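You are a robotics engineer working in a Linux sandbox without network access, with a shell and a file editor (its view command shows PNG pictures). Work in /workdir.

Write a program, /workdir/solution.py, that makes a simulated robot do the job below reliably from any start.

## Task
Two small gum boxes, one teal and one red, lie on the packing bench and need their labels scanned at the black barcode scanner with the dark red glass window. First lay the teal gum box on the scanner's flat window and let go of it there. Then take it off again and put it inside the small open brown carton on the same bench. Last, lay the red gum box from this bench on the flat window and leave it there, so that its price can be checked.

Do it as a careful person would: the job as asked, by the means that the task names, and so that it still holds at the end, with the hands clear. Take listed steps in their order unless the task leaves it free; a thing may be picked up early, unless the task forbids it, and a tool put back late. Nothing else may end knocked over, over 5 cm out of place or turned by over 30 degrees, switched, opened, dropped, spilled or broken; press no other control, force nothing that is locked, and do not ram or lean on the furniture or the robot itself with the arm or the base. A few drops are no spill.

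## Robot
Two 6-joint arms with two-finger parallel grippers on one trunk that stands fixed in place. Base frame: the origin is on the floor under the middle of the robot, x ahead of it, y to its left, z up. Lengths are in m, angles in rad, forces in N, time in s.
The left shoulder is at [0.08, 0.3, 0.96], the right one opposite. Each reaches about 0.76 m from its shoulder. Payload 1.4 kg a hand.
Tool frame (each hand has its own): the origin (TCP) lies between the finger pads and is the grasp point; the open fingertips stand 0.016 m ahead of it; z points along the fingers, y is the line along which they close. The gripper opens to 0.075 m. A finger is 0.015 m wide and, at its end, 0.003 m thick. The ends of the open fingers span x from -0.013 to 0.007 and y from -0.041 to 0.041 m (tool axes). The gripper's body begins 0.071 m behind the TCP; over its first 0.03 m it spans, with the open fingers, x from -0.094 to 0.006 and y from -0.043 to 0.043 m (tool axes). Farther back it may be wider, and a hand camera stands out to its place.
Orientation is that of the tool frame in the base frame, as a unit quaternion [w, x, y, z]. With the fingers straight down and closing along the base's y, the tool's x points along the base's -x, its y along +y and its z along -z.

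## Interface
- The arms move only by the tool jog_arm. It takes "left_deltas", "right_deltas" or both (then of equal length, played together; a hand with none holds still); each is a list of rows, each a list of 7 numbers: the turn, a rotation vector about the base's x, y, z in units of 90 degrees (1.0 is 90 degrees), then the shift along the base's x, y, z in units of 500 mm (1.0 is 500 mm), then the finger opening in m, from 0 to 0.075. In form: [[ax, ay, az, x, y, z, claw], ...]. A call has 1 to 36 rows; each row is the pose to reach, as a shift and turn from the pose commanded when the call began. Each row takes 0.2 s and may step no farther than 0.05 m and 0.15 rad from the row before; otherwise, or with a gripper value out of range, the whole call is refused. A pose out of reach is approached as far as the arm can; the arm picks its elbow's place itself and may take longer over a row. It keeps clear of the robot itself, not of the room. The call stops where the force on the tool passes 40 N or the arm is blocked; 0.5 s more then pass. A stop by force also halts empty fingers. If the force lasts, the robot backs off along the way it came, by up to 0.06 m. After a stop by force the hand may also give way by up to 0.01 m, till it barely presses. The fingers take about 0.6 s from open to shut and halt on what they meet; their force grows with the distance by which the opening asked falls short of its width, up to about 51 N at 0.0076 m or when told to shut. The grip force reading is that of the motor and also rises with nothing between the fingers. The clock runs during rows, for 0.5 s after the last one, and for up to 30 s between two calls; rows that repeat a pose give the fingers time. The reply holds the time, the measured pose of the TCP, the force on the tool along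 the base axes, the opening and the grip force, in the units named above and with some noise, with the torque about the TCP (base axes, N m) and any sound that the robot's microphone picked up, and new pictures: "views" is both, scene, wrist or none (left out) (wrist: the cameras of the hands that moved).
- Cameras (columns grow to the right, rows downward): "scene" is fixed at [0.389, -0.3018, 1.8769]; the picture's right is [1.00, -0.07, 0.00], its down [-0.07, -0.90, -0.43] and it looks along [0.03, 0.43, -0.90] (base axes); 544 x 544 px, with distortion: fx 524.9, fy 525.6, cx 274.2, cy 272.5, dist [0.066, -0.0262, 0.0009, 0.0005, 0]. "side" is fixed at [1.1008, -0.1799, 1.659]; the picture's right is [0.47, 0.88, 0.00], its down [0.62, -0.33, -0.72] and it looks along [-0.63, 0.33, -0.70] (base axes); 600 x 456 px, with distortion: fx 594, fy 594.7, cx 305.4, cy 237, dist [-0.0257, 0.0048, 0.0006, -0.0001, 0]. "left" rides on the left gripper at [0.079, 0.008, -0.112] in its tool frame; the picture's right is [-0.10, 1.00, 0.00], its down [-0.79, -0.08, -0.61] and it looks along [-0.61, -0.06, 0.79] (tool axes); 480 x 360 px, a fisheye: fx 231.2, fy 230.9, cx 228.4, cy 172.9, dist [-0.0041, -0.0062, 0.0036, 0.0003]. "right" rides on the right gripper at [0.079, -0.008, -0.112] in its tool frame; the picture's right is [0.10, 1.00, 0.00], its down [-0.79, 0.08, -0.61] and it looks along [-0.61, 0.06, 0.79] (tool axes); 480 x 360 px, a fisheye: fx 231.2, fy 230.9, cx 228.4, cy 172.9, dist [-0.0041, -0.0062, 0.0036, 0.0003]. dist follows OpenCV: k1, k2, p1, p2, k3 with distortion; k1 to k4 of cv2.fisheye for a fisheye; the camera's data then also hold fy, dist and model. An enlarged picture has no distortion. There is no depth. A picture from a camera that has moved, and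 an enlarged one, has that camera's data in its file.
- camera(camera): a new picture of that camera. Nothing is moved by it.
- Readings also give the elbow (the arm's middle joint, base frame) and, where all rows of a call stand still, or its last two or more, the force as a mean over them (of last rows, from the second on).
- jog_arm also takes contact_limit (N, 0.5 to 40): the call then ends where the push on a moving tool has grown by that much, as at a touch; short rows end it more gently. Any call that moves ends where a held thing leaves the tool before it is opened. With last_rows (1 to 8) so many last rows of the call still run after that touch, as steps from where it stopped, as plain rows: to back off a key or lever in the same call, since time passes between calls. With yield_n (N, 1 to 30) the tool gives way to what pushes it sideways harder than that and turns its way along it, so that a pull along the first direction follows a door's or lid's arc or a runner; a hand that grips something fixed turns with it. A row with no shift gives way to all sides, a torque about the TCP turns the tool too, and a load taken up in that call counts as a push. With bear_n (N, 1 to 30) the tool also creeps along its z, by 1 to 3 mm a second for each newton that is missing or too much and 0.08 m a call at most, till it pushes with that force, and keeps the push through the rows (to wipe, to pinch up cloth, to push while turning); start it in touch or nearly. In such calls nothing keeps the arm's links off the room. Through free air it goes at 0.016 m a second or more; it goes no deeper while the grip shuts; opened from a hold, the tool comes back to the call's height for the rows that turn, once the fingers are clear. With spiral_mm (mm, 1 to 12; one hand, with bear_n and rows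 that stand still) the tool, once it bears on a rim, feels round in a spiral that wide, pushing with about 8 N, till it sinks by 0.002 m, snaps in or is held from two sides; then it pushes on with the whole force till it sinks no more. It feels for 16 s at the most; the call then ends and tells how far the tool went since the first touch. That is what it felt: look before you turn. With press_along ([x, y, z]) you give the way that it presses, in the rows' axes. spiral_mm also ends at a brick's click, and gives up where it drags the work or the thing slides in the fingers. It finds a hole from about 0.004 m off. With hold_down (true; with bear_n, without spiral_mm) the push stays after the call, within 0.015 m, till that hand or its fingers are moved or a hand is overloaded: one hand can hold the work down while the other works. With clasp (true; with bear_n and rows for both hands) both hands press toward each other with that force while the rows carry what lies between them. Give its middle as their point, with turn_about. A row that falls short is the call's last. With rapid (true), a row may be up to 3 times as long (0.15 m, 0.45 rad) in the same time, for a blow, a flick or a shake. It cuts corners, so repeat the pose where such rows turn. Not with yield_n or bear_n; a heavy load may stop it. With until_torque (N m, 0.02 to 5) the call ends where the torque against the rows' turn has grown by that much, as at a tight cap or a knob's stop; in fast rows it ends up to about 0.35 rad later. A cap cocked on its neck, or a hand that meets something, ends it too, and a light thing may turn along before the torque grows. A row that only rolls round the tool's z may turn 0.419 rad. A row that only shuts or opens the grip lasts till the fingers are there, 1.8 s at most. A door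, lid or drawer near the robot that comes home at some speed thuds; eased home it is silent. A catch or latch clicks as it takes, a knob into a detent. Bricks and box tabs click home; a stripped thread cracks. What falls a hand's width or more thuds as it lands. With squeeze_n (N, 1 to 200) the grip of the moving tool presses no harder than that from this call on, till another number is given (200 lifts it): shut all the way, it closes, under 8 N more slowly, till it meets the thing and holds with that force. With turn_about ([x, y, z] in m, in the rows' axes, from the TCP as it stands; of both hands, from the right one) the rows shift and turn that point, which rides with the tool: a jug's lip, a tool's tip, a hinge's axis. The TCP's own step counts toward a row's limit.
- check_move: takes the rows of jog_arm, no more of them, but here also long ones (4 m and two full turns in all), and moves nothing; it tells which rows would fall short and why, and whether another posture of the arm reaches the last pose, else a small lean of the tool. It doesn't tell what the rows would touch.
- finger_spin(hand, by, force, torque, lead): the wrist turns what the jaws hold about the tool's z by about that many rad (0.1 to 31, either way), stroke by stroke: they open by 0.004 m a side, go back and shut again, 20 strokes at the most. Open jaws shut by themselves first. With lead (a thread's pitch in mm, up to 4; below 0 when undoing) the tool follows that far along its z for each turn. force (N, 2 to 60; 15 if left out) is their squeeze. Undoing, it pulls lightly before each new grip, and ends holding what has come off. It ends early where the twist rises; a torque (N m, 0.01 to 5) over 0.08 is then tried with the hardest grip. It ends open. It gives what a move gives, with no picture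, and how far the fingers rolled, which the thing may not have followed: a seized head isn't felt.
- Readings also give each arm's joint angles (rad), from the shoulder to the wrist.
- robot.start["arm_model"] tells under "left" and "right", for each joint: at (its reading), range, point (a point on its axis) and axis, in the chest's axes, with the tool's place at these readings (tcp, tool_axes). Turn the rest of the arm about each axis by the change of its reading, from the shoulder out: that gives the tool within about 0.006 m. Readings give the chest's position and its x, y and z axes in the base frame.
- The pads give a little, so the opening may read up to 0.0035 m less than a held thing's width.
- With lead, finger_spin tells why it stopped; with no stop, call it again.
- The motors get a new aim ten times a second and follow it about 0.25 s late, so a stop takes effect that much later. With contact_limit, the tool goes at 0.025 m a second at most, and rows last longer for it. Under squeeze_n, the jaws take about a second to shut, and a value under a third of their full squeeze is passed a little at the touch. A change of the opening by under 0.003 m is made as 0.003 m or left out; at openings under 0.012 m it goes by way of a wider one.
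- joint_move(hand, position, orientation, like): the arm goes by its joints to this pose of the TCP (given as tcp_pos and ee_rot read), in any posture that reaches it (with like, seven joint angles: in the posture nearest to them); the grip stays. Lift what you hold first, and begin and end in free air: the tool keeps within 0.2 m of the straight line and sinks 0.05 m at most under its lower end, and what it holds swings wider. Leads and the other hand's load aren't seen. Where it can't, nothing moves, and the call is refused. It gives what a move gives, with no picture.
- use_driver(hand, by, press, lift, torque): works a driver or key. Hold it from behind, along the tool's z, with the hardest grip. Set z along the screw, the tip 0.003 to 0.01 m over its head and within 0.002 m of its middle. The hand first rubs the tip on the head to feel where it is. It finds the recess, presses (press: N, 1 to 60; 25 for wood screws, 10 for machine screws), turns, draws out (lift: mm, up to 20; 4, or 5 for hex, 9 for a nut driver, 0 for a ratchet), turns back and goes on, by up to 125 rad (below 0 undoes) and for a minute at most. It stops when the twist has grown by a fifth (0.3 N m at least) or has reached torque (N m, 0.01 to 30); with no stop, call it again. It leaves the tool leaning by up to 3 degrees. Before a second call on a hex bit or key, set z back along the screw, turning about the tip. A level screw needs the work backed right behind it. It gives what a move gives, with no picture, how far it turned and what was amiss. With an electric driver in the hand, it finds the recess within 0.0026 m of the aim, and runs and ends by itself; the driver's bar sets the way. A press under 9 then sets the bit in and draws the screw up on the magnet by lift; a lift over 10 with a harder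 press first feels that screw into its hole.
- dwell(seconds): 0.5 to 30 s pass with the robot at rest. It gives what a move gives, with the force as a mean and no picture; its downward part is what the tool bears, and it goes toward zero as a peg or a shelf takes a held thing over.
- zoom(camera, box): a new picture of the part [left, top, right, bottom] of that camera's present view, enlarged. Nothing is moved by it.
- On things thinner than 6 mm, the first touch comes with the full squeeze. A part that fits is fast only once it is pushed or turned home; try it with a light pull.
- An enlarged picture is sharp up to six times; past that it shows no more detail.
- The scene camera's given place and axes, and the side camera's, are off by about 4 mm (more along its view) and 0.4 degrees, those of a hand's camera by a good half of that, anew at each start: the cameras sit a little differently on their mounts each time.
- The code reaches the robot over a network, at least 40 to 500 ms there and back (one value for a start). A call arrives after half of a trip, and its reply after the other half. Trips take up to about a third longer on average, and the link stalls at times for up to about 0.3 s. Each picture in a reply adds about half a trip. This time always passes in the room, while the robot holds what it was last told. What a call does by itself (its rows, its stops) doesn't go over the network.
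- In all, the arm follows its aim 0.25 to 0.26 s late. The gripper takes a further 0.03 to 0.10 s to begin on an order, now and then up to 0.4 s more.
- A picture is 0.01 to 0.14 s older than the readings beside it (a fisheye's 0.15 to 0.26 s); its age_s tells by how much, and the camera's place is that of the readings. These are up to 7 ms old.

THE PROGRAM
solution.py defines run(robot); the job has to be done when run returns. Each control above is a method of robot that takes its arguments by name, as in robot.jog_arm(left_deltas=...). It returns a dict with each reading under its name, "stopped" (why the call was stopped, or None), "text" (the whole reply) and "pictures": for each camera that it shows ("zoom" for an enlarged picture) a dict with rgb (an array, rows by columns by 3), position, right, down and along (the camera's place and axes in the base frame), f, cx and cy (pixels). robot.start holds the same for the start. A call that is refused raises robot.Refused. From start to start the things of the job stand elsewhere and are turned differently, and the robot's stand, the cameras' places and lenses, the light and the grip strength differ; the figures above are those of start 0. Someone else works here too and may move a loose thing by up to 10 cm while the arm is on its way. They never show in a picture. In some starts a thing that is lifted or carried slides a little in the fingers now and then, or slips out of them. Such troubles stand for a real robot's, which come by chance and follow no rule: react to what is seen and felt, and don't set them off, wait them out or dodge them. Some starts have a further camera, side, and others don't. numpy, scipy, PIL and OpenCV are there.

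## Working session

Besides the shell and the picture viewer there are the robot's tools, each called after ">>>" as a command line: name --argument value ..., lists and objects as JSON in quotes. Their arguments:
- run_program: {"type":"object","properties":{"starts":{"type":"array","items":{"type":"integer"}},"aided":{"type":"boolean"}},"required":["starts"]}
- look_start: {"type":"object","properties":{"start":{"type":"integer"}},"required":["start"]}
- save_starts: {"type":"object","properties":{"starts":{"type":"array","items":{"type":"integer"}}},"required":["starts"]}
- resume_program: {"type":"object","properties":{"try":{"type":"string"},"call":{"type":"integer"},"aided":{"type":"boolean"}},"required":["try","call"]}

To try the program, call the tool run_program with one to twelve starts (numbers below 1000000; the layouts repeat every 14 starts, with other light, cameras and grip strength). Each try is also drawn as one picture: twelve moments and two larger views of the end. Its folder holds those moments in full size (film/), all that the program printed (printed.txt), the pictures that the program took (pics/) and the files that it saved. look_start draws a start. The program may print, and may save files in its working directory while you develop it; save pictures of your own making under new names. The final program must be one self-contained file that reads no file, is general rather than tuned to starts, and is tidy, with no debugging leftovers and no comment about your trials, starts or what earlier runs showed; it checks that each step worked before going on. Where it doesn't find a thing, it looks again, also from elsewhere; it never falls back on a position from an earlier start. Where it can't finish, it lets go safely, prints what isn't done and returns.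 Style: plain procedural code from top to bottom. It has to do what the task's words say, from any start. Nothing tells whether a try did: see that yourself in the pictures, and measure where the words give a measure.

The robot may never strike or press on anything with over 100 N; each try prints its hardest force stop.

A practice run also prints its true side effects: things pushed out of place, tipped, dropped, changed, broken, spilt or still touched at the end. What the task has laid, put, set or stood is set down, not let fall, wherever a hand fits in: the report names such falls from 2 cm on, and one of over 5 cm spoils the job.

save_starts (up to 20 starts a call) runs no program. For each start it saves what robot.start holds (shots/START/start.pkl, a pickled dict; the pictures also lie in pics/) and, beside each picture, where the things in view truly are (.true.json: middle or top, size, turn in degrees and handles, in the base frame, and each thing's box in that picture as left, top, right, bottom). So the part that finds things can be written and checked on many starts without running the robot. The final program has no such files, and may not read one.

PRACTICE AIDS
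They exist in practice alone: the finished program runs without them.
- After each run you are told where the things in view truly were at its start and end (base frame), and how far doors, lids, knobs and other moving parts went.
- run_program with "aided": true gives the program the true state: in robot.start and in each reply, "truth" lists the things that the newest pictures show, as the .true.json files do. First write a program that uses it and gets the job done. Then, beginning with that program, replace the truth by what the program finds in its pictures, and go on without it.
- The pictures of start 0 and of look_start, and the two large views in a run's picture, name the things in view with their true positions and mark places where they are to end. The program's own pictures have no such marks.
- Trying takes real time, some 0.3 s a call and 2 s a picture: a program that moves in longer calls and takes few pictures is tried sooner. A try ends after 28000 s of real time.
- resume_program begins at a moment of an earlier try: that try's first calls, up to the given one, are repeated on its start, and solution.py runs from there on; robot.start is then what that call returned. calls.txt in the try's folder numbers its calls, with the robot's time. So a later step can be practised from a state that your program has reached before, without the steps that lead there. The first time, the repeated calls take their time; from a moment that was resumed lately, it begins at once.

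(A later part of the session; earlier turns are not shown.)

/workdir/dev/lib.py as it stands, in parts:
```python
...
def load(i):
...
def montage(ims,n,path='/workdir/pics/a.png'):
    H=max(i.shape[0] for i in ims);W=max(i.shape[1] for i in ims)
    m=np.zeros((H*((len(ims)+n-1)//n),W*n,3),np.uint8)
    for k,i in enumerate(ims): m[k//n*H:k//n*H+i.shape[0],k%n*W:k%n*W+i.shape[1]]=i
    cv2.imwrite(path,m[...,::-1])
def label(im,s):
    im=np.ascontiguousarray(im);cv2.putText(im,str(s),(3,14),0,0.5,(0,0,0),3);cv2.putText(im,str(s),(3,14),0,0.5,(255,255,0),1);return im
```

```bash
cd /workdir; cat dev/parts/10_head.py dev/parts/20_geo.py dev/parts/30_cam.py dev/parts/32_fit.py
```

```text
"""Scan two gum boxes: teal onto the scanner and then into the carton, red onto the scanner."""
import cv2
import numpy as np
from scipy.spatial.transform import Rotation

# The things of the job (m).
BENCH_Z = 0.86
GUM = (0.085, 0.04, 0.03)
CARTON = (0.18, 0.17, 0.10)
CARTON_WALL = 0.003
GLASS = (0.14, 0.15)
GLASS_Z = 0.90

# The floor plan on which things are searched and obstacles are kept (m).
CELL = 0.004
PLAN_LOW = np.array([-0.2, -0.8])
PLAN_SHAPE = (325, 400)

HANDS = ("left", "right")
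WIDE_OPEN = 0.075
UP = np.array([0.0, 0.0, 1.0])

# How a box is held.
TILTS = np.radians([-8, 0, 8, 16, 24, 32, 40, 44, 48, 52, 55, 58, 61, 64])
SETBACKS = np.array([0.0, 0.012, 0.024])
GRIP_DEPTH = 0.009
PLAY = 0.016
SQUEEZE = 12.0
HOVER = 0.05
DETOUR_COST = 2.5

SEARCH_X = (0.27, 0.92)
SEARCH_Y = 0.5
BY_COLOUR = (2.5, 6.0, 6.0)
BY_SHADE = (6.0, 4.0, 4.0)

LYING = (GUM, (GUM[0], GUM[2], GUM[1]))
STANDING = ((GUM[1], GUM[2], GUM[0]),)


# ---------------------------------------------------------------- geometry

def turn(axis, angle):
    """Rotation matrices about the x (0), y (1) or z (2) axis."""
    angle = np.asarray(angle, float)
    i, j = (axis + 1) % 3, (axis + 2) % 3
    matrix = np.zeros(angle.shape + (3, 3))
    matrix[..., axis, axis] = 1
    matrix[..., i, i] = matrix[..., j, j] = np.cos(angle)
    matrix[..., j, i] = np.sin(angle)
    matrix[..., i, j] = -np.sin(angle)
    return matrix


def heading(yaw):
    return np.stack([np.cos(yaw), np.sin(yaw), np.zeros_like(yaw)], -1)


def wrap(angle, period=2 * np.pi):
    return (angle + period / 2) % period - period / 2


def lattice(*axes):
    """All combinations of the given values, one to a row."""
    return np.stack(np.meshgrid(*axes, indexing="ij"), -1).reshape(-1, len(axes))


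def outline(thing, xs, ys, z=0.0):
    """The corners of a level rectangle given in a thing's own axes."""
    corners = np.array([[xs[0], ys[0], z], [xs[1], ys[0], z], [xs[1], ys[1], z], [xs[0], ys[1], z]])
    return thing["pos"] + corners @ turn(2, thing["yaw"]).T


def footprint(thing, grow=0.0):
    x, y = thing["size"][0] / 2 + grow, thing["size"][1] / 2 + grow
    return outline(thing, (-x, x), (-y, y))


def inset(thing, points):
    """How far points lie inside a thing's footprint (below 0: outside)."""
    local = (points - thing["pos"]) @ turn(2, thing["yaw"])
    return np.min(np.array(thing["size"][:2]) / 2 - np.abs(local[..., :2]), -1)


def cells(points):
    index = np.rint((points[..., :2] - PLAN_LOW) / CELL).astype(int)
    return np.clip(index[..., 0], 0, PLAN_SHAPE[0] - 1), np.clip(index[..., 1], 0, PLAN_SHAPE[1] - 1)


def plan_mask(*polygons):
    mask = np.zeros(PLAN_SHAPE, np.uint8)
    for corners in polygons:
        index = np.rint((corners[:, 1::-1] - PLAN_LOW[::-1]) / CELL * 16).astype(np.int32)
        cv2.fillConvexPoly(mask, cv2.convexHull(index), 1, shift=4)
    return mask > 0


def distance_to(mask):
    return np.minimum(cv2.distanceTransform((~mask).astype(np.uint8), cv2.DIST_L2, 5) * CELL, 1.0)


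# ---------------------------------------------------------------- pictures

def project(picture, points):
    """Pixels (column, row) of points in the base frame."""
    out = points - picture["position"]
    x, y, z = out @ picture["right"], out @ picture["down"], out @ picture["along"]
    k = picture.get("dist", np.zeros(5))
    if picture.get("model") == "fisheye":
        radius = np.hypot(x, y) + 1e-9
        angle = np.arctan2(radius, z)
        scale = angle * np.polyval([*k[::-1], 1], angle ** 2) / radius
        u, v = x * scale, y * scale
    else:
        x, y = np.clip(np.array([x, y]) / np.maximum(z, 1e-3), -1.2, 1.2)
        square = x * x + y * y
        scale = np.polyval([k[4], k[1], k[0], 1], square)
        u = x * scale + 2 * k[2] * x * y + k[3] * (square + 2 * x * x)
        v = y * scale + 2 * k[3] * x * y + k[2] * (square + 2 * y * y)
    return np.stack([picture["f"] * u + picture["cx"], picture.get("fy", picture["f"]) * v + picture["cy"]], -1)


def tones(picture):
    """Each pixel as log brightness, redness and blueness."""
    red, green, blue = np.moveaxis(np.log(picture["rgb"].astype(np.float32) + 20), -1, 0)
    return np.stack([(red + green + blue) / 3, red - green, blue - green], -1)


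def sample(image, pixels):
    """The image's values at a table of pixels."""
    pixels = pixels.astype(np.float32)
    return cv2.remap(image, pixels[..., 0], pixels[..., 1], cv2.INTER_LINEAR, borderMode=cv2.BORDER_REPLICATE)


def in_view(picture, pixels):
    rows, columns = picture["rgb"].shape[:2]
    return (pixels >= 0).all(-1) & (pixels <= (columns - 1, rows - 1)).all(-1)


def along_sight(picture, points, z):
    """Where the camera's lines of sight through points meet the height z."""
    out = points - picture["position"]
    return picture["position"] + out * (z - picture["position"][2]) / out[..., 2:]


def plan_points(z):
    index = lattice(np.arange(PLAN_SHAPE[0]), np.arange(PLAN_SHAPE[1]))
    return np.column_stack([PLAN_LOW + CELL * index, np.full(len(index), z)]).reshape(*PLAN_SHAPE, 3)


# ---------------------------------------------------------------- fitting outlines

def find_rectangles(picture, z, size, weights, count):
    """The level rectangles of this size at height z whose four sides best follow edges in the picture."""
    step, half, middle = 0.0025, 220, np.array([0.58, 0.0])
    flat = lattice(np.arange(-half, half), np.arange(-half, half)).reshape(2 * half, 2 * half, 2) * step
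    pixels = project(picture, np.dstack([middle + flat, np.full(flat.shape[:2], z)]))
    plan = sample(tones(picture) * np.float32(weights), pixels)
    a, b = np.rint(np.array(size[:2]) / 2 / step).astype(int)
    found = []
    for yaw in np.radians(np.arange(0, 180, 4)):
        where = flat @ turn(2, yaw)[:2, :2].T
        turned = sample(plan, where[..., ::-1] / step + half)
        across, along = (np.tanh(np.linalg.norm(cv2.Sobel(turned, -1, 1 - k, k), axis=-1) / 4) for k in (0, 1))
        long = cv2.dilate(cv2.blur(across - 0.7 * along, (1, 2 * a - 3)), np.ones((1, 3)))
        short = cv2.dilate(cv2.blur(along - 0.7 * across, (2 * b - 3, 1)), np.ones((3, 1)))
        sides = np.array([np.roll(long, b, 1), np.roll(long, -b, 1), np.roll(short, a, 0), np.roll(short, -a, 0)])
        score = (sides.mean(0) + sides.min(0)) / 2
        peaks = (score == cv2.dilate(score, np.ones((7, 7)))) & (score > 0.15)
        found += [(value, *(middle + xy), yaw) for value, xy in zip(score[peaks], where[peaks])]
    best = []
    for _, x, y, yaw in sorted(found, reverse=True):
        pos = np.array([x, y, z])
        if (len(best) < count and SEARCH_X[0] < x < SEARCH_X[1] and abs(y) < SEARCH_Y
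                and all(np.linalg.norm(pos - other["pos"]) > 0.012 for other in best)):
            best.append({"pos": pos, "yaw": yaw, "size": size})
    return best


def visible_edges(size, eye):
    """The edges of a box that are seen from eye, both in the box's own axes."""
    half = np.array(size) / 2
    edges = []
    for axis in range(3):
        i, j = (axis + 1) % 3, (axis + 2) % 3
        for a, b in lattice((-1, 1), (-1, 1)):
            if a * eye[i] > half[i] or b * eye[j] > half[j]:
                ends = np.zeros((2, 3))
                ends[:, axis], ends[:, i], ends[:, j] = (-1, 1), a, b
                edges.append(ends * half)
    return np.array(edges)


def rim_edges(size, z):
    corners = np.array([[-1, -1, 0], [1, -1, 0], [1, 1, 0], [-1, 1, 0]]) * [size[0] / 2, size[1] / 2, 0] + z * UP
    return np.stack([corners, np.roll(corners, 1, 0)], 1)


def fit_edges(picture, edges, pos, rot, spread, weights, hidden=None):
    """Shift and turn a set of edges until they lie on edges in the picture.

    spread tells how far off the pose may be, in m along and rad about the base's axes.
    Gives the pose and the share of the edges that the picture bears out."""
    random = np.random.default_rng(0)
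    image = tones(picture) * np.float32(weights)
    pieces = np.concatenate([np.linspace(a, b, 6 * max(3, int(np.linalg.norm(b - a) / 0.02)) + 2)[1:-1]
                             for a, b in edges]).reshape(-1, 6, 3)
    spread, change, support = np.array(spread), np.zeros(6), 0.0

    def pixels_at(delta):
        return project(picture, pos + delta[:3] + pieces @ (Rotation.from_rotvec(delta[3:]).as_matrix() @ rot).T)

    for scale in (1.0, 0.4, 0.15):
        pixels = pixels_at(change)
        tangent = pixels[:, -1] - pixels[:, 0]
        normal = tangent[:, ::-1] * (1, -1) / (np.linalg.norm(tangent, axis=1, keepdims=True) + 1e-9)
        slopes = np.stack([((pixels_at(change + delta).mean(1) - pixels.mean(1)) * normal).sum(1) * 100
                           for delta in np.diag(spread) / 100])
        weight = np.sqrt(np.linalg.norm(tangent, axis=1)) * in_view(picture, pixels).all(1)
        if hidden is not None:
            weight *= sample(hidden, pixels).max(1) == 0
        if np.count_nonzero(weight) < 6:
            return pos, rot, 0.0
        weight /= weight.sum()
        reach = int(min(3 * scale * np.linalg.norm(slopes, axis=0).max() + 6, 200))
        offsets = np.arange(-reach - 1, reach + 2)
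        lines = pixels[:, :, None] + normal[:, None, None] * offsets[:, None]
        profile = sample(cv2.GaussianBlur(image, (0, 0), 0.8), lines.reshape(-1, len(offsets), 2))
        jump = np.tanh(np.linalg.norm(profile[:, 2:] - profile[:, :-2], axis=-1))
        jump = jump.reshape(len(pieces), 6, -1).mean(1)
        tries = random.normal(0, scale, (4000, 6))
        for blur in np.geomspace(max(reach / 14, 1.0), 0.6, 9):
            table = cv2.GaussianBlur(cv2.dilate(jump, np.ones((1, 2 * int(blur) + 1))), (0, 0), blur, sigmaY=0.01)
            at = np.stack(np.broadcast_arrays(tries @ slopes + reach, np.arange(len(pieces))), -1)
            score = sample(table, at) @ weight - 0.006 * ((tries + change / spread) ** 2).sum(1)
            elite = tries[np.argsort(-score)[:80]]
            jitter = (elite[random.integers(80, size=2000)] - elite[random.integers(80, size=2000)]) * 0.5
            tries = np.vstack([elite, elite[random.integers(80, size=2000)] + jitter])
        change = change + elite[0] * spread
        at = np.stack([elite[0] @ slopes + reach, np.arange(len(pieces))], -1)
        support = sample(cv2.dilate(jump, np.ones((1, 3))), at[None])[0] @ weight
    return pos + change[:3], Rotation.from_rotvec(change[3:]).as_matrix() @ rot, support


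def fit_level(picture, thing, edges, weights, slack=0.004):
    """Refine the place and turn of a thing that stands level."""
    spread = [slack, slack, 1e-5, 1e-5, 1e-5, 2 * slack / thing["size"][0]]
    pos, rot, support = fit_edges(picture, edges, thing["pos"], turn(2, thing["yaw"]), spread, weights)
    return {**thing, "pos": pos, "yaw": np.arctan2(rot[1, 0], rot[0, 0]), "support": support}


def patch(picture, thing, xs, ys, z=0.0):
    """The tones at points on a level patch given in a thing's own axes."""
    points = thing["pos"] + lattice(xs, ys, (z,)) @ turn(2, thing["yaw"]).T
    return sample(tones(picture), project(picture, points)[None])[0]
```

```bash
cd /workdir; cat dev/parts/34_find.py dev/parts/40_kin.py
```

```text
# ---------------------------------------------------------------- finding the things

def bench_tone(picture):
    """The tone of the bare bench, which fills most of the space between the hands."""
    pixels = project(picture, lattice(np.linspace(0.33, 0.67, 30), np.linspace(-0.17, 0.27, 30), (BENCH_Z,)))
    seen = sample(tones(picture), pixels[None])[0]
    if in_view(picture, pixels).any():
        seen = seen[in_view(picture, pixels)]
    return np.median(seen[seen[:, 0] >= np.percentile(seen[:, 0], 30)], 0)


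def ring(picture, thing, grow):
    """The tones along a thing's outline, grown by some length."""
    x, y = np.array(thing["size"][:2]) / 2 + grow
    return np.vstack([patch(picture, thing, (-x, x), np.linspace(-y, y, 12)),
                      patch(picture, thing, np.linspace(-x, x, 12), (-y, y))])


def wooden(relative):
    """Whether tones, taken relative to the bench's, could be wood or card."""
    return (np.abs(relative[..., 1]) < 0.15) & (np.abs(relative[..., 2]) < 0.17) & (relative[..., 0] > -0.9)


def find_scanner(picture):
    """The flat glass: a dark red or gleaming rectangle in a black frame. Its x axis points at the tower."""
    wood = bench_tone(picture)
    for glass in find_rectangles(picture, GLASS_Z, GLASS, BY_SHADE, 15):
        frame, pane = ring(picture, glass, 0.01), ring(picture, glass, -0.015)
        black = (frame[:, 0] < wood[0] - 0.15) & (frame[:, 2] > wood[2] + 0.1)
        lit = pane - np.median(frame, 0)
        if black.mean() > 0.7 and ((lit[:, 1] > 0.1) | (lit[:, 0] > 0.4)).mean() > 0.7:
            glass["yaw"] = wrap(glass["yaw"], np.pi / 2)
            return fit_level(picture, glass, rim_edges(GLASS, 0.0), BY_SHADE)
    return None


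def carton_edges(eye):
    """The carton's rim and what is seen of its foot from eye, in its own axes from the middle of its mouth."""
    edges = []
    for axis, side in ((0, -1), (0, 1), (1, -1), (1, 1)):
        outside = side * eye[axis] > CARTON[axis] / 2
        ends = np.zeros((2, 3))
        ends[:, axis] = side * (CARTON[axis] / 2 - (0 if outside else CARTON_WALL))
        ends[:, 1 - axis] = np.array([-1, 1]) * (CARTON[1 - axis] / 2 - CARTON_WALL)
        edges.append(ends)
        foot = ends * np.where(np.arange(3) == axis, 1, 0.45) - CARTON[2] * UP
        through = foot + (eye - foot) * CARTON[2] / (eye[2] + CARTON[2])
        if outside or (np.abs(through[:, :2]) < np.array(CARTON[:2]) / 2).all():
            edges.append(foot)
    return np.array(edges)


def seen_from(picture, thing):
    return (picture["position"] - thing["pos"]) @ turn(2, thing["yaw"])


def find_carton(picture):
    """The carton, by its mouth: a rectangle of the right size with shaded brown card inside."""
    wood, fits = bench_tone(picture), []
    for mouth in find_rectangles(picture, BENCH_Z + CARTON[2], np.array(CARTON) - CARTON_WALL, BY_SHADE, 8):
        inside = ring(picture, mouth, -0.012) - wood
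        brown = (np.abs(inside[:, 1] - 0.1) < 0.2) & (np.abs(inside[:, 2]) < 0.17)
        if brown.mean() > 0.7 and np.median(inside[:, 0]) < -0.15 and len(fits) < 4:
            for quarter in (0, np.pi / 2):
                guess = {**mouth, "yaw": mouth["yaw"] + quarter, "size": CARTON}
                fits.append(fit_level(picture, guess, carton_edges(seen_from(picture, guess)), BY_SHADE, 0.006))
    best = max(fits, key=lambda fit: fit["support"], default=None)
    return best if best and best["support"] > 0.45 else None


def carton_is_filled(picture, carton):
    """Whether something that is not brown shows through the carton's mouth."""
    inside = patch(picture, carton, *(np.linspace(-0.075, 0.075, 40),) * 2)
    off = inside - np.median(inside, 0)
    return (off[:, 2] > 0.15).mean() > 0.02


def scanner_deck(scanner):
    return {**scanner, "pos": scanner["pos"] + 0.03 * heading(scanner["yaw"]), "size": (0.25, 0.2)}


def place_under(world, point):
    """The name and the height of what bears a box at this point."""
    if inset(scanner_deck(world["scanner"]), point) > 0:
        return "scanner", GLASS_Z
    if inset(world["carton"], point) > 0:
        return "carton", BENCH_Z + CARTON_WALL
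    return "bench", BENCH_Z


def tint_of(picture, pos, rot, size):
    """How red (above 0) or teal (below 0) a box's coloured end is beside its white part."""
    image, half, long = tones(picture), np.array(size) / 2, int(np.argmax(size))
    eye = (picture["position"] - pos) @ rot
    tint = 0.0
    for axis in set(range(3)) - {long}:
        if abs(eye[axis]) - half[axis] > 0.12 * np.linalg.norm(eye):
            bands = []
            for low, high in ((-0.9, -0.35), (-0.17, 0.17), (0.35, 0.9)):
                spans = [np.linspace(-0.7, 0.7, 7)] * 3
                spans[long], spans[axis] = np.linspace(low, high, 7), (np.sign(eye[axis]),)
                pixels = project(picture, pos + (lattice(*spans) * half) @ rot.T)
                bands.append(np.median(sample(image, pixels[None])[0, :, 1]))
            tint = max(tint, bands[0] + bands[2] - 2 * bands[1], key=abs)
    return tint


def find_boxes(picture, world, sizes):
    """The gum boxes in a picture, the surest first, resting in one of the ways that sizes give."""
    wood, found = bench_tone(picture), []
    for size in sizes:
        for top in find_rectangles(picture, BENCH_Z + size[2], size, BY_COLOUR, 8):
            place, floor = place_under(world, along_sight(picture, top["pos"], GLASS_Z + size[2]))
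            if place != "scanner":
                place, floor = place_under(world, top["pos"])
            box = {**top, "pos": along_sight(picture, top["pos"], floor + size[2]) - size[2] / 2 * UP}
            box = fit_level(picture, box, visible_edges(size, seen_from(picture, box)), BY_COLOUR, 0.003)
            face = patch(picture, box, *(np.linspace(-0.42, 0.42, 9) * side for side in size[:2]), size[2] / 2) - wood
            printed = (face[:, 2] > 0.1) & (face[:, 0] > -0.7)
            pale = printed & (face[:, 0] > -0.3) & (np.abs(face[:, 1] + 0.1) < 0.25)
            around = ring(picture, box, 0.016) - wood
            alone = wooden(around) | (around[:, 0] < -0.2) | (place != "bench")
            if (box["support"] > 0.66 and printed.mean() > 0.7 and alone.mean() > 0.7
                    and (pale.mean() > 0.25 or size[2] > size[0])):
                found.append({**box, "tint": tint_of(picture, box["pos"], turn(2, box["yaw"]), size)})
    boxes = []
    for box in sorted(found, key=lambda box: -box["support"] - 0.04 * (box["size"] == GUM)):
        if all(inset(other, box["pos"]) < -0.01 for other in boxes):
            boxes.append(box)
    return boxes


def map_bench(picture, world):
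    """Floor plans of the bench where it is seen to be bare, and of the other things that stand on it."""
    def shadow(thing, top, grow):
        corners = footprint(thing, grow)
        return np.vstack([along_sight(picture, corners * (1, 1, 0) + z * UP, BENCH_Z) for z in (BENCH_Z, top)])

    def opened(mask, width):
        return cv2.morphologyEx(mask.astype(np.uint8), cv2.MORPH_OPEN, np.ones((width, width), np.uint8)) > 0

    pixels = project(picture, plan_points(BENCH_Z))
    plan = sample(tones(picture), pixels) - bench_tone(picture)
    boxes = plan_mask(*(shadow(box, box["pos"][2] + box["size"][2] / 2, 0.01) for box in world["boxes"].values()))
    fixed = plan_mask(shadow(world["carton"], BENCH_Z + CARTON[2], 0.008),
                      shadow(scanner_deck(world["scanner"]), GLASS_Z, 0.008))
    wood = wooden(plan) & in_view(picture, pixels) & ~fixed
    _, labels, stats, _ = cv2.connectedComponentsWithStats(opened(wood & (plan[..., 0] > -0.45), 5).astype(np.uint8))
    top = plan_mask(plan_points(BENCH_Z)[labels == 1 + stats[1:, cv2.CC_STAT_AREA].argmax()])
    rough = cv2.morphologyEx(plan, cv2.MORPH_GRADIENT, np.ones((3, 3), np.uint8)) @ np.float32(BY_COLOUR) > 2.2
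    other = opened(~wood & ~fixed & ~boxes & (distance_to(~top) > 0.012), 3)
    count, labels = cv2.connectedComponents(other.astype(np.uint8))
    clutter = other & (np.bincount(labels[rough], minlength=count) > 12)[labels]
    return top & ~clutter & ~fixed & in_view(picture, pixels), clutter


# ---------------------------------------------------------------- the arms

def arm_geometry(start, hand):
    """Link lengths and joint ranges: swing, shoulder, elbow, wrist pitch, wrist bend, roll."""
    model = start["arm_model"][hand]
    point = np.array(model["point"]) + start["chest position"]
    roll_axis = np.array(model["axis"][6])
    wrist = point[6] + roll_axis * ((point[5] - point[6]) @ roll_axis)
    return {"base": np.array([point[0][0], point[0][1], point[1][2]]),
            "offset": np.hypot(*(point[1] - point[0])[:2]),
            "upper": np.linalg.norm(point[3] - point[1]),
            "fore": np.linalg.norm(point[4] - point[3]),
            "palm": np.linalg.norm(wrist - point[4]),
            "wrist": np.array(model["tool_axes"]) @ (wrist - model["tcp"] - start["chest position"]),
            "low": np.array([-1.6, -0.7, -1.0, -1.29, -1.53, -2.05]),
            "high": np.array([1.6, 2.05, 2.8, 1.77, 1.53, 2.05]),
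            "side": 1.0 if hand == "left" else -1.0}


def tool_rotation(yaw, tilt):
    """Fingers close level and point down, leaning forward by tilt toward yaw."""
    return turn(2, yaw) @ turn(1, np.pi - np.asarray(tilt))


def solve_joints(arm, pos, rot):
    """Joint angles for tool poses, and how far the arm is from being stretched (m)."""
    wrist = pos + rot @ arm["wrist"] - arm["base"]
    swing = np.arctan2(wrist[..., 1], wrist[..., 0])
    local = turn(2, -swing) @ rot
    pitch = np.arctan2(local[..., 0, 2], local[..., 2, 2]) % (2 * np.pi)
    bend = -np.arcsin(np.clip(local[..., 1, 2], -1, 1))
    roll = np.arctan2(local[..., 1, 0], local[..., 1, 1])
    ahead = np.hypot(wrist[..., 0], wrist[..., 1]) - arm["offset"] - arm["palm"] * np.sin(pitch)
    above = wrist[..., 2] - arm["palm"] * np.cos(pitch)
    span, upper, fore = np.hypot(ahead, above), arm["upper"], arm["fore"]
    elbow = np.arccos(np.clip((span ** 2 - upper ** 2 - fore ** 2) / (2 * upper * fore), -1, 1))
    shoulder = np.arctan2(ahead, above) - np.arctan2(fore * np.sin(elbow), upper + fore * np.cos(elbow))
    return np.stack([swing, shoulder, elbow, pitch - shoulder - elbow, bend, roll], -1), upper + fore - span


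def arm_pose(arm, joints):
    """Tool position and rotation for joint angles, and a chain of points through the arm's links."""
    swing = turn(2, joints[..., 0])
    chain = [arm["base"] + arm["offset"] * swing[..., 0]]
    for i, link in enumerate(("upper", "fore", "palm")):
        frame = swing @ turn(1, joints[..., 1:i + 2].sum(-1))
        root = chain[-1]
        chain += [root + part * arm[link] * frame[..., 2] for part in (0.25, 0.5, 0.75, 1.0)]
    rot = frame @ turn(0, joints[..., 4]) @ turn(2, joints[..., 5])
    pos = chain[-1] - rot @ arm["wrist"]
    chain.append(chain[-1] - 0.07 * frame[..., 0])
    return pos, rot, np.stack(chain, -2)


def joint_room(arm, joints):
    return np.minimum(joints - arm["low"], arm["high"] - joints).min(-1)


def swings_up(arm, pos, rot, height):
    """Whether the tool has to lean outward to be raised by height."""
    joints, spare = solve_joints(arm, pos + height * UP, rot)
    return (spare < 0.02) | (joint_room(arm, joints) < 0.1)


def raised(arm, pos, rot, height, swing):
    """The pose straight above; with swing, turned as if the whole arm rose about the shoulder."""
    out = pos - arm["base"]
    azimuth = np.arctan2(out[..., 1], out[..., 0])
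    angle = swing * 1.1 * height / np.hypot(out[..., 0], out[..., 1])
    return pos + np.multiply.outer(height, UP), turn(2, azimuth) @ turn(1, -angle) @ turn(2, -azimuth) @ rot


def hand_shape(opening):
    """Balls (x, y, z, radius) in the tool frame that cover fingers, body and camera.

    The fingertips are meant to come near what bears a box, so they get a negative radius."""
    balls = []
    for side in (-1, 1):
        for part in (0.0, 0.25, 0.5, 0.75, 1.0):
            back, thick, z = -0.013 - 0.075 * part, 0.003 + 0.027 * part, 0.016 - 0.069 * part
            for x in np.linspace(back, 0.007, 2 + int(part * 5)):
                balls.append([x, side * (opening / 2 + thick), z, 0.0])
        balls += [[x, side * (opening / 2 + 0.03), -0.075, 0.0] for x in np.linspace(-0.088, 0.007, 4)]
    balls += [[x, y, z, 0.004] for x, y, z in lattice((-0.09, 0.003), (-0.04, -0.013, 0.013, 0.04), (-0.075,))]
    balls += [[-0.044, 0.0, z, 0.035] for z in (-0.11, -0.14)]
    balls += [[x, 0.0, -0.12, 0.01] for x in np.linspace(0.0, 0.07, 6)]
    balls += [[0.086, y, -0.1215, 0.014] for y in (-0.008, 0.008)]
    return np.array(balls)


def box_shape(size):
    """Points along the lower edges of a box, from its middle."""
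    x, y, z = np.array(size) / 2
    return lattice(np.linspace(-x, x, 6), (-y, y), (-z,))
```

```bash
cd /workdir; cat dev/parts/50_plan.py dev/parts/60_move.py; cat dev/lib.py dev/truthworld.py dev/exp1.py
```

```text
# ---------------------------------------------------------------- planning

def obstacles(world, without=None):
    """Everything that stands on the bench, as (top height, distance on the floor plan) layers."""
    scanner, carton = world["scanner"], world["carton"]
    trunk = {"pos": np.zeros(3), "yaw": 0.0}
    walls = plan_mask(footprint(carton, -0.001)) & ~plan_mask(footprint(carton, -0.001 - CELL))
    layers = [(GLASS_Z, plan_mask(outline(scanner, (-0.093, 0.16), (-0.1, 0.1)),
                                  outline(trunk, (-0.2, 0.185), (-0.43, 0.43)))),
              (BENCH_Z + 0.07, world["clutter"]),
              (BENCH_Z + CARTON[2], walls),
              (BENCH_Z + 0.35, plan_mask(outline(scanner, (0.095, 0.17), (-0.1, 0.1)),
                                         outline(scanner, (0.0, 0.4), (-0.5, -0.125)),
                                         outline(scanner, (0.0, 0.4), (0.125, 0.5))))]
    for colour, box in world["boxes"].items():
        if colour != without:
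            layers.append((box["pos"][2] + box["size"][2] / 2, plan_mask(footprint(box))))
    return [(top, distance_to(mask)) for top, mask in layers]


def gaps(layers, points):
    """The distance from each point to the bench or to the nearest thing on it."""
    i, j = cells(points)
    z = points[..., 2]
    gap = z - BENCH_Z
    for top, distance in layers:
        gap = np.minimum(gap, np.hypot(distance[i, j], np.maximum(z - top, 0)))
    return gap


def clearance(layers, arm, joints, opening, load=None, floor=None):
    """The least gap round the arm, the hand and a held box (points in the tool frame).

    With floor, the fingertips and the box may come down to that height."""
    pos, rot, chain = arm_pose(arm, joints)
    balls = hand_shape(opening)
    points = pos[:, None] + balls[:, :3] @ rot.transpose(0, 2, 1)
    radius, low = balls[:, 3], balls[:, 2] > -0.01
    if load is not None:
        points = np.concatenate([points, pos[:, None] + load @ rot.transpose(0, 2, 1)], 1)
        radius = np.pad(radius, (0, load.shape[-2]))
        low = np.pad(low, (0, load.shape[-2]), constant_values=True)
    if floor is not None:
        points[:, low, 2] = np.maximum(points[:, low, 2], floor + 0.025)
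    return np.minimum((gaps(layers, points) - radius).min(1), gaps(layers, chain[:, 3:]).min(1) - 0.04)


def shortfall(value, wanted, unit, least):
    """A cost that grows as value falls below wanted, and is infinite below least."""
    return np.where(value < least, np.inf, (np.maximum(wanted - value, 0) / unit) ** 2)


def grip_point(middle, yaw, size, setback):
    """Where the TCP holds a box: setback from its middle toward the hand, just under its top."""
    return middle - np.asarray(setback)[..., None] * heading(yaw) + (size[2] / 2 - GRIP_DEPTH) * UP


def grip_costs(layers, arm, places, size, opening, rise):
    """The cost of coming down on a box at each place (x, y, z, yaw), for each tilt and setback."""
    place, tilt, setback = lattice(np.arange(len(places)), TILTS, SETBACKS).T
    middle, yaw = places[place.astype(int), :3], places[place.astype(int), 3]
    pos, rot = grip_point(middle, yaw, size, setback), tool_rotation(yaw, tilt)
    joints, spare = solve_joints(arm, pos, rot)
    cost = (shortfall(spare, 0.025, 0.015, 0.008) + shortfall(joint_room(arm, joints), 0.35, 0.2, 0.12)
            + 0.2 * joints[:, 4] ** 2 + 0.1 * joints[:, 5] ** 2)
    swing = swings_up(arm, pos, rot, rise)
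    gap = np.ones(len(cost))
    for height in np.arange(0, rise + 0.001, rise / round(rise / 0.025)):
        k = np.flatnonzero(np.isfinite(cost) & (gap > 0))
        load = (middle[k, None] - pos[k, None] + box_shape(size) @ turn(2, -yaw[k])) @ rot[k]
        joints, _ = solve_joints(arm, *raised(arm, pos[k], rot[k], height, swing[k]))
        gap[k] = np.minimum(gap[k], clearance(layers, arm, joints, opening, load, places[0, 2] - size[2] / 2))
    return (cost + shortfall(gap, 0.025, 0.008, 0.004)).reshape(len(places), len(TILTS), len(SETBACKS))


def level_places(thing, size, floor, step, yaws):
    """Places (x, y, z, yaw) for a box within a thing's footprint, and the room left round each."""
    x, y, yaw = lattice(np.arange(-0.06, 0.061, step), np.arange(-0.06, 0.061, step), yaws).T
    middle = thing["pos"] + np.stack([x, y, 0 * x], -1) @ turn(2, thing["yaw"]).T
    middle[:, 2] = floor + size[2] / 2
    room = inset(thing, middle[:, None] + box_shape(size) @ turn(2, -yaw)).min(1)
    return np.column_stack([middle, yaw])[room > 0], room[room > 0]


def goal_places(world, goal, size):
    """The places that count as on the scanner's glass or in the carton, and the cost of each."""
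    if goal == "scanner":
        places, room = level_places(world[goal], size, GLASS_Z, 0.005, np.radians(np.arange(-40, 41, 5)))
        return places, shortfall(room, 0.022, 0.007, 0.0)
    yaws = world[goal]["yaw"] + np.radians(np.arange(0, 360, 10))
    places, _ = level_places(world[goal], size, BENCH_Z + CARTON_WALL, 0.01, yaws)
    return places, np.zeros(len(places))


def bench_places(world, layers, size):
    """Free places on the bench where a box can be put down on its way, and the cost of each."""
    x, y, yaw = lattice(np.arange(0.3, 0.7, 0.02), np.arange(-0.4, 0.41, 0.02), np.radians(np.arange(0, 360, 15))).T
    places = np.column_stack([x, y, 0 * x + BENCH_Z + size[2] / 2, yaw])
    i, j = cells(places[:, None, :3] + box_shape(size) @ turn(2, -yaw))
    room = distance_to(~world["bench"] | plan_mask(footprint(world["carton"])))[i, j].min(1)
    for _, distance in layers:
        room = np.minimum(room, distance[i, j].min(1))
    return places[room > 0.025], shortfall(room[room > 0.025], 0.06, 0.04, 0.0)


def rise_for(place_name):
    """How far above a place the hand begins to come straight down."""
    return CARTON[2] + 0.025 if place_name == "carton" else HOVER


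def plan_transfer(world, arms, colour, goal):
    """The next pick and place that brings a box to its goal: straight there, or by way of the bench."""
    box = world["boxes"][colour]
    size, layers = box["size"], obstacles(world, without=colour)
    here = np.array([[*box["pos"], box["yaw"] + half] for half in (0, np.pi)])
    goals, goal_cost = goal_places(world, goal, size)
    spots, spot_cost = bench_places(world, layers, size)
    spot_cost = spot_cost + 1.5 * (np.linalg.norm(spots[:, :2] - box["pos"][:2], axis=1)
                                   + np.linalg.norm(spots[:, :2] - world[goal]["pos"][:2], axis=1))
    change = np.abs(TILTS[:, None] - TILTS)
    carry = shortfall(-change, 0.0, np.radians(9), -np.radians(16))[:, :, None] + (SETBACKS / 0.04) ** 2
    source = "carton" if inset(world["carton"], box["pos"]) > 0 else "bench"
    opening = size[1] + PLAY if source == "carton" else WIDE_OPEN

    pick, put, between, onward = {}, {}, {}, np.full(len(spots), np.inf)
    for hand, arm in arms.items():
        pick[hand] = grip_costs(layers, arm, here, size, opening, rise_for(source))
        put[hand] = grip_costs(layers, arm, goals, size, size[1] + PLAY, rise_for(goal)) + goal_cost[:, None, None]
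        between[hand] = grip_costs(layers, arm, spots, size, WIDE_OPEN, HOVER)
        finish = (carry + put[hand].min(0)).min(1)
        onward = np.minimum(onward, (between[hand] + finish).min((1, 2)))
    _, same = np.unique(np.round(np.column_stack([spots[:, :2], wrap(spots[:, 3] + 0.01, np.pi)]), 3),
                        axis=0, return_inverse=True)
    either_end = np.full(len(spots), np.inf)
    np.minimum.at(either_end, same.ravel(), onward)
    detour = DETOUR_COST + spot_cost + either_end[same.ravel()]

    best = None
    for hand in arms:
        for target, places, costs in ((goal, goals, put[hand]), ("bench", spots, between[hand] + detour[:, None, None])):
            if not len(places):
                continue
            total = pick[hand].min(0)[:, None] + carry + costs.min(0)
            before, after, setback = np.unravel_index(total.argmin(), total.shape)
            if total.min() < (best["cost"] if best else np.inf):
                place = places[costs[:, after, setback].argmin()]
                best = {"cost": total.min(), "hand": hand, "source": source, "target": target, "opening": opening,
                        "setback": SETBACKS[setback], "pick_yaw": here[pick[hand][:, before, setback].argmin(), 3],
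                        "pick_tilt": TILTS[before], "put_middle": place[:3], "put_yaw": place[3],
                        "put_tilt": TILTS[after]}
    return best


def joint_path(waypoints):
    """Closely spaced joint angles through the waypoints."""
    path = [waypoints[0]]
    for start, end in zip(waypoints, waypoints[1:]):
        path.extend(np.linspace(start, end, 2 + int(np.abs(end - start).max() / 0.03))[1:])


def plan_travel(layers, arm, start, end, opening, load=None):
    """The lowest clear way between two tool poses: up, across and down. Gives joint angles or None."""
    ends = [solve_joints(arm, *pose)[0] for pose in (start, end)]
    wanted = min(0.03, clearance(layers, arm, np.array(ends), opening, load).min() - 0.003)
    best, best_gap = None, min(wanted, 0.008)
    heights = lattice(np.arange(0, 0.19, 0.03), np.arange(0, 0.19, 0.03))
    for lifts in heights[np.argsort(heights.sum(1) + heights.max(1) / 10)]:
        tops = [solve_joints(arm, *raised(arm, *pose, lift, swings_up(arm, *pose, lift)))[0]
                for pose, lift in zip((start, end), lifts)]
        path = joint_path([ends[0], *tops, ends[1]])
        gap = clearance(layers, arm, path, opening, load).min()
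        if gap >= best_gap and joint_room(arm, np.array(tops)).min() > 0:
            best, best_gap = path, gap + 0.001
            if gap >= wanted:
                break
    return best


# ---------------------------------------------------------------- moving

def read_pose(reply, hand):
    w, x, y, z = reply[hand + "_ee_rot"]
    return np.array(reply[hand + "_tcp_pos"]), Rotation.from_quat([x, y, z, w]).as_matrix()


def jog(robot, state, hand, poses, opening, **options):
    """Send the hand through the poses. Tells whether it went all the way."""
    while len(poses):
        origin, frame = state["aim"][hand]
        rows = [[*(Rotation.from_matrix(rot @ frame.T).as_rotvec() / (np.pi / 2)), *((pos - origin) / 0.5), opening]
                for pos, rot in poses[:30]]
        state["reply"] = robot.jog_arm(**{hand + "_deltas": np.array(rows).tolist()}, **options)
        if state["reply"]["stopped"]:
            state["aim"][hand] = read_pose(state["reply"], hand)
            return False
        state["aim"][hand], poses = poses[len(rows) - 1], poses[30:]
    return True


def follow(robot, state, hand, joints, opening, stride=0.03, **options):
    """Move along a path of joint angles, starting and stopping softly."""
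    arm = state["arms"][hand]
    pos, rot, _ = arm_pose(arm, joints)
    angles = Rotation.from_matrix(rot[1:] @ rot[:-1].transpose(0, 2, 1)).magnitude()
    steps = np.maximum(np.linalg.norm(np.diff(pos, axis=0), axis=1) / stride, angles / 0.095)
    along = np.concatenate([[0], np.cumsum(steps + 1e-9)])
    count = int(np.ceil(along[-1])) + 2
    speed = np.minimum(np.minimum(np.arange(1, count + 1), np.arange(count, 0, -1)) / 3, 1)
    marks = np.cumsum(speed) / speed.sum() * along[-1]
    pos, rot, _ = arm_pose(arm, np.stack([np.interp(marks, along, column) for column in joints.T], -1))
    return jog(robot, state, hand, list(zip(pos, rot)), opening, **options)


def straight(robot, state, hand, pos, rot, opening, stride=0.012, **options):
    """Move the aim in a straight line to a nearby pose."""
    origin, frame = state["aim"][hand]
    twist = Rotation.from_matrix(rot @ frame.T).as_rotvec()
    count = 1 + int(max(np.linalg.norm(pos - origin) / stride, np.linalg.norm(twist) / 0.05))
    poses = [(origin + (pos - origin) * part, Rotation.from_rotvec(twist * part).as_matrix() @ frame)
             for part in np.arange(1, count + 1) / count]
    return jog(robot, state, hand, poses + poses[-1:], opening, **options)

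import glob,pickle,json,time,os,sys
for f in sorted(glob.glob('/workdir/dev/parts/*.py')): exec(compile(open(f).read(),f,'exec'))
exec(open('/workdir/dev/truthworld.py').read())
np.set_printoptions(precision=3,suppress=True,linewidth=200)
def load(i):
    d=pickle.load(open(f'/workdir/shots/{i}/start.pkl','rb'))
    seen={}
    for c in d['pictures']:
        for t in json.load(open(f'/workdir/shots/{i}/pics/000_{c}.true.json'))['things']:
            seen[(t['name'],tuple(t.get('centre',t.get('top',[0]))))]=t
    T=list(seen.values())
    g=sorted([t for t in T if t['name']=='gum box'],key=lambda t:t['centre'][0])
    return d,truth_world(g+[t for t in T if t['name']!='gum box'])
def montage(ims,n,path='/workdir/pics/a.png'):
    H=max(i.shape[0] for i in ims);W=max(i.shape[1] for i in ims)
    m=np.zeros((H*((len(ims)+n-1)//n),W*n,3),np.uint8)
    for k,i in enumerate(ims): m[k//n*H:k//n*H+i.shape[0],k%n*W:k%n*W+i.shape[1]]=i
    cv2.imwrite(path,m[...,::-1])
def label(im,s):
    im=np.ascontiguousarray(im);cv2.putText(im,str(s),(3,14),0,0.5,(0,0,0),3);cv2.putText(im,str(s),(3,14),0,0.5,(255,255,0),1);return im
def truth_world(things, teal_first=True):
    w={'boxes':{}}
    clutter=[]
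    gums=[t for t in things if t['name']=='gum box']
    for c,t in zip(('teal','red'),gums):
        w['boxes'][c]={'pos':np.array(t['centre']),'yaw':np.radians(t['yaw']),'size':GUM}
    for t in things:
        if t['name']=='order carton': w['carton']={'pos':np.array([*t.get('centre',t.get('top'))[:2],0.91]),'yaw':np.radians(t['yaw']),'size':CARTON}
        if t['name']=='price checker window': w['scanner']={'pos':np.array(t['top']),'yaw':np.radians(t['yaw']+90),'size':GLASS}
    y=w['scanner']['pos'][1]
    o={'pos':np.zeros(3),'yaw':0.}
    w['clutter']=plan_mask(outline(o,(0.575,0.69),(y+0.11,y+0.5)),outline(o,(0.38,0.46),(y+0.39,y+0.6)))
    w['bench']=plan_mask(outline(o,(0.305,1.0),(y-0.435,y+0.9)))
    return w
import pickle
np.set_printoptions(precision=4,suppress=True,linewidth=200)
LOG=[]
def show(state,hand,tag):
    r=state['reply'];p,R=read_pose(r,hand);a,A=state['aim'][hand]
    g=[(t['centre'],t['yaw'],t['tilt']) for t in r.get('truth',[]) if t['name']=='gum box']
    print(f"{tag:10s} t={r['t']:.1f} aim {a} err {(p-a)*1000} rot {np.degrees(Rotation.from_matrix(R@A.T).as_rotvec()).round(1)} F {r[hand+'_ft_force']} w {r[hand+'_grip_width']} {r[hand+'_finger_force']} stop {r['stopped']}",g)
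def snap(robot,state,hand,tag,cams=('hand',)):
    r=robot.camera(camera='scene'); rec={'tag':tag,'hand':hand,'truth':r['truth'],'reply':{k:v for k,v in state['reply'].items() if k!='pictures'},'scene':r['pictures']['scene']}
    print('    truth',[(t['centre'],t['yaw'],t['tilt']) for t in r.get('truth',[]) if t['name']=='gum box'])
    rec['cam']=robot.camera(camera=hand)['pictures'][hand]
    LOG.append(rec)
    return r['truth']
def transfer(robot,state,w,c,p):
    hand=p['hand'];arm=state['arms'][hand];box=w['boxes'][c];size=box['size']
    pos=grip_point(box['pos'],p['pick_yaw'],size,p['setback']);rot=tool_rotation(p['pick_yaw'],p['pick_tilt'])
    hover=raised(arm,pos,rot,HOVER,swings_up(arm,pos,rot,HOVER))
    path=plan_travel(obstacles(w),arm,state['aim'][hand],hover,WIDE_OPEN)
    follow(robot,state,hand,path,WIDE_OPEN);show(state,hand,'hover');snap(robot,state,hand,'hover')
    straight(robot,state,hand,pos,rot,WIDE_OPEN);show(state,hand,'down');snap(robot,state,hand,'down')
    jog(robot,state,hand,[(pos,rot)]*3,0.0,squeeze_n=SQUEEZE);show(state,hand,'shut')
    straight(robot,state,hand,*hover,0.0);show(state,hand,'lift');snap(robot,state,hand,'lift')
    load=(box['pos']-pos+box_shape(size)@turn(2,-p['pick_yaw']))@rot
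    pos=grip_point(p['put_middle'],p['put_yaw'],size,p['setback']);rot=tool_rotation(p['put_yaw'],p['put_tilt'])
    h=rise_for(p['target'])
    hover=raised(arm,pos,rot,h,swings_up(arm,pos,rot,h))
    path=plan_travel(obstacles(w,c),arm,state['aim'][hand],hover,0.04,load)
    follow(robot,state,hand,path,0.0);show(state,hand,'over');snap(robot,state,hand,'over')
    for dz in (0.012,0.006,0.0,-0.005):
        straight(robot,state,hand,pos+dz*UP,rot,0.0);show(state,hand,f'put{dz}');snap(robot,state,hand,f'put{dz}')
    jog(robot,state,hand,[state['aim'][hand]]*3,0.04+PLAY);show(state,hand,'open');snap(robot,state,hand,'open')
    straight(robot,state,hand,*hover,0.04+PLAY);show(state,hand,'away')
    return snap(robot,state,hand,'away')
def park(robot,state,w,hand):
    arm=state['arms'][hand];s=arm['side']
    pose=(np.array([0.26,0.46*s,1.04]),tool_rotation(0.6*s,0.1))
    p,R=state['aim'][hand]
    if p[2]<0.92: straight(robot,state,hand,p+0.1*UP,R,WIDE_OPEN,0.02)
    path=plan_travel(obstacles(w),arm,state['aim'][hand],pose,WIDE_OPEN)
    follow(robot,state,hand,path,WIDE_OPEN,0.04);show(state,hand,'park')
def run(robot):
  try:
    s=robot.start
    state={'arms':{h:arm_geometry(s,h) for h in HANDS},'aim':{h:read_pose(s,h) for h in HANDS},'reply':s}
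    w=truth_world(s['truth'])
    for h in HANDS: park(robot,state,w,h)
    w=truth_world(snap(robot,state,'left','parked'))
    for c,g in (('teal','scanner'),('teal','carton'),('red','scanner')):
        for k in range(3):
            p=plan_transfer(w,state['arms'],c,g);print(c,p)
            T=transfer(robot,state,w,c,p)
            park(robot,state,w,p['hand'])
            w2=truth_world(snap(robot,state,'left','parked'));w2['boxes']={**w['boxes'],**w2['boxes']};w=w2
            if p['target']==g:break
  finally:
    pickle.dump(LOG,open('log.pkl','wb'))
```

```bash
cd /workdir; cat dev/t7.py; cat > dev/t8.py <<'E'
exec(open('/workdir/dev/lib.py').read())
ims=[label(load(i)[0]['pictures']['scene']['rgb'].copy(),i) for i in map(int,sys.argv[1:])]
montage(ims,3)
E
python3 dev/t8.py 40 41 42 43 44 45
```

```text
exec(open('/workdir/dev/lib.py').read())
ims=[]
for i in range(int(sys.argv[1]),int(sys.argv[2])):
    d,w=load(i);p=d['pictures'][sys.argv[3]];t0=time.time()
    W={'scanner':find_scanner(p),'carton':find_carton(p)}
    if not W['scanner'] or not W['carton']: print(i,'MISSING',[k for k in W if W[k] is None]);W={k:W[k] or w[k] for k in W}
    bs=find_boxes(p,W,LYING)
    s=f"{i} "
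    bad=np.linalg.norm((W['carton']['pos']-w['carton']['pos'])[:2])>0.02 or abs(wrap(W['carton']['yaw']-w['carton']['yaw'],np.pi))>0.05
    if bad: s+='CARTON '
    for b in bs:
        n=[c for c,t in w['boxes'].items() if np.linalg.norm(t['pos']-b['pos'])<0.022]
        s+=f"| {n[0] if n else 'FALSE'+str(b['pos'])} {b['support']:.2f} {b['tint']:.2f} {'' if b['size']==GUM else 'SIDE'}"
    print(s)
    W['boxes']=dict(enumerate(bs))
    bench,cl=map_bench(p,W)
    im=sample(p['rgb'],project(p,plan_points(0.86))).copy()
    im[bench]=im[bench]*0.6+np.array([0,100,0]);im[cl]=im[cl]*0.4+np.array([150,0,150])
    ims.append(label(im[110:290,90:340][::-1,::-1],i))
montage(ims,7,f'/workdir/pics/b{sys.argv[1]}.png')
```

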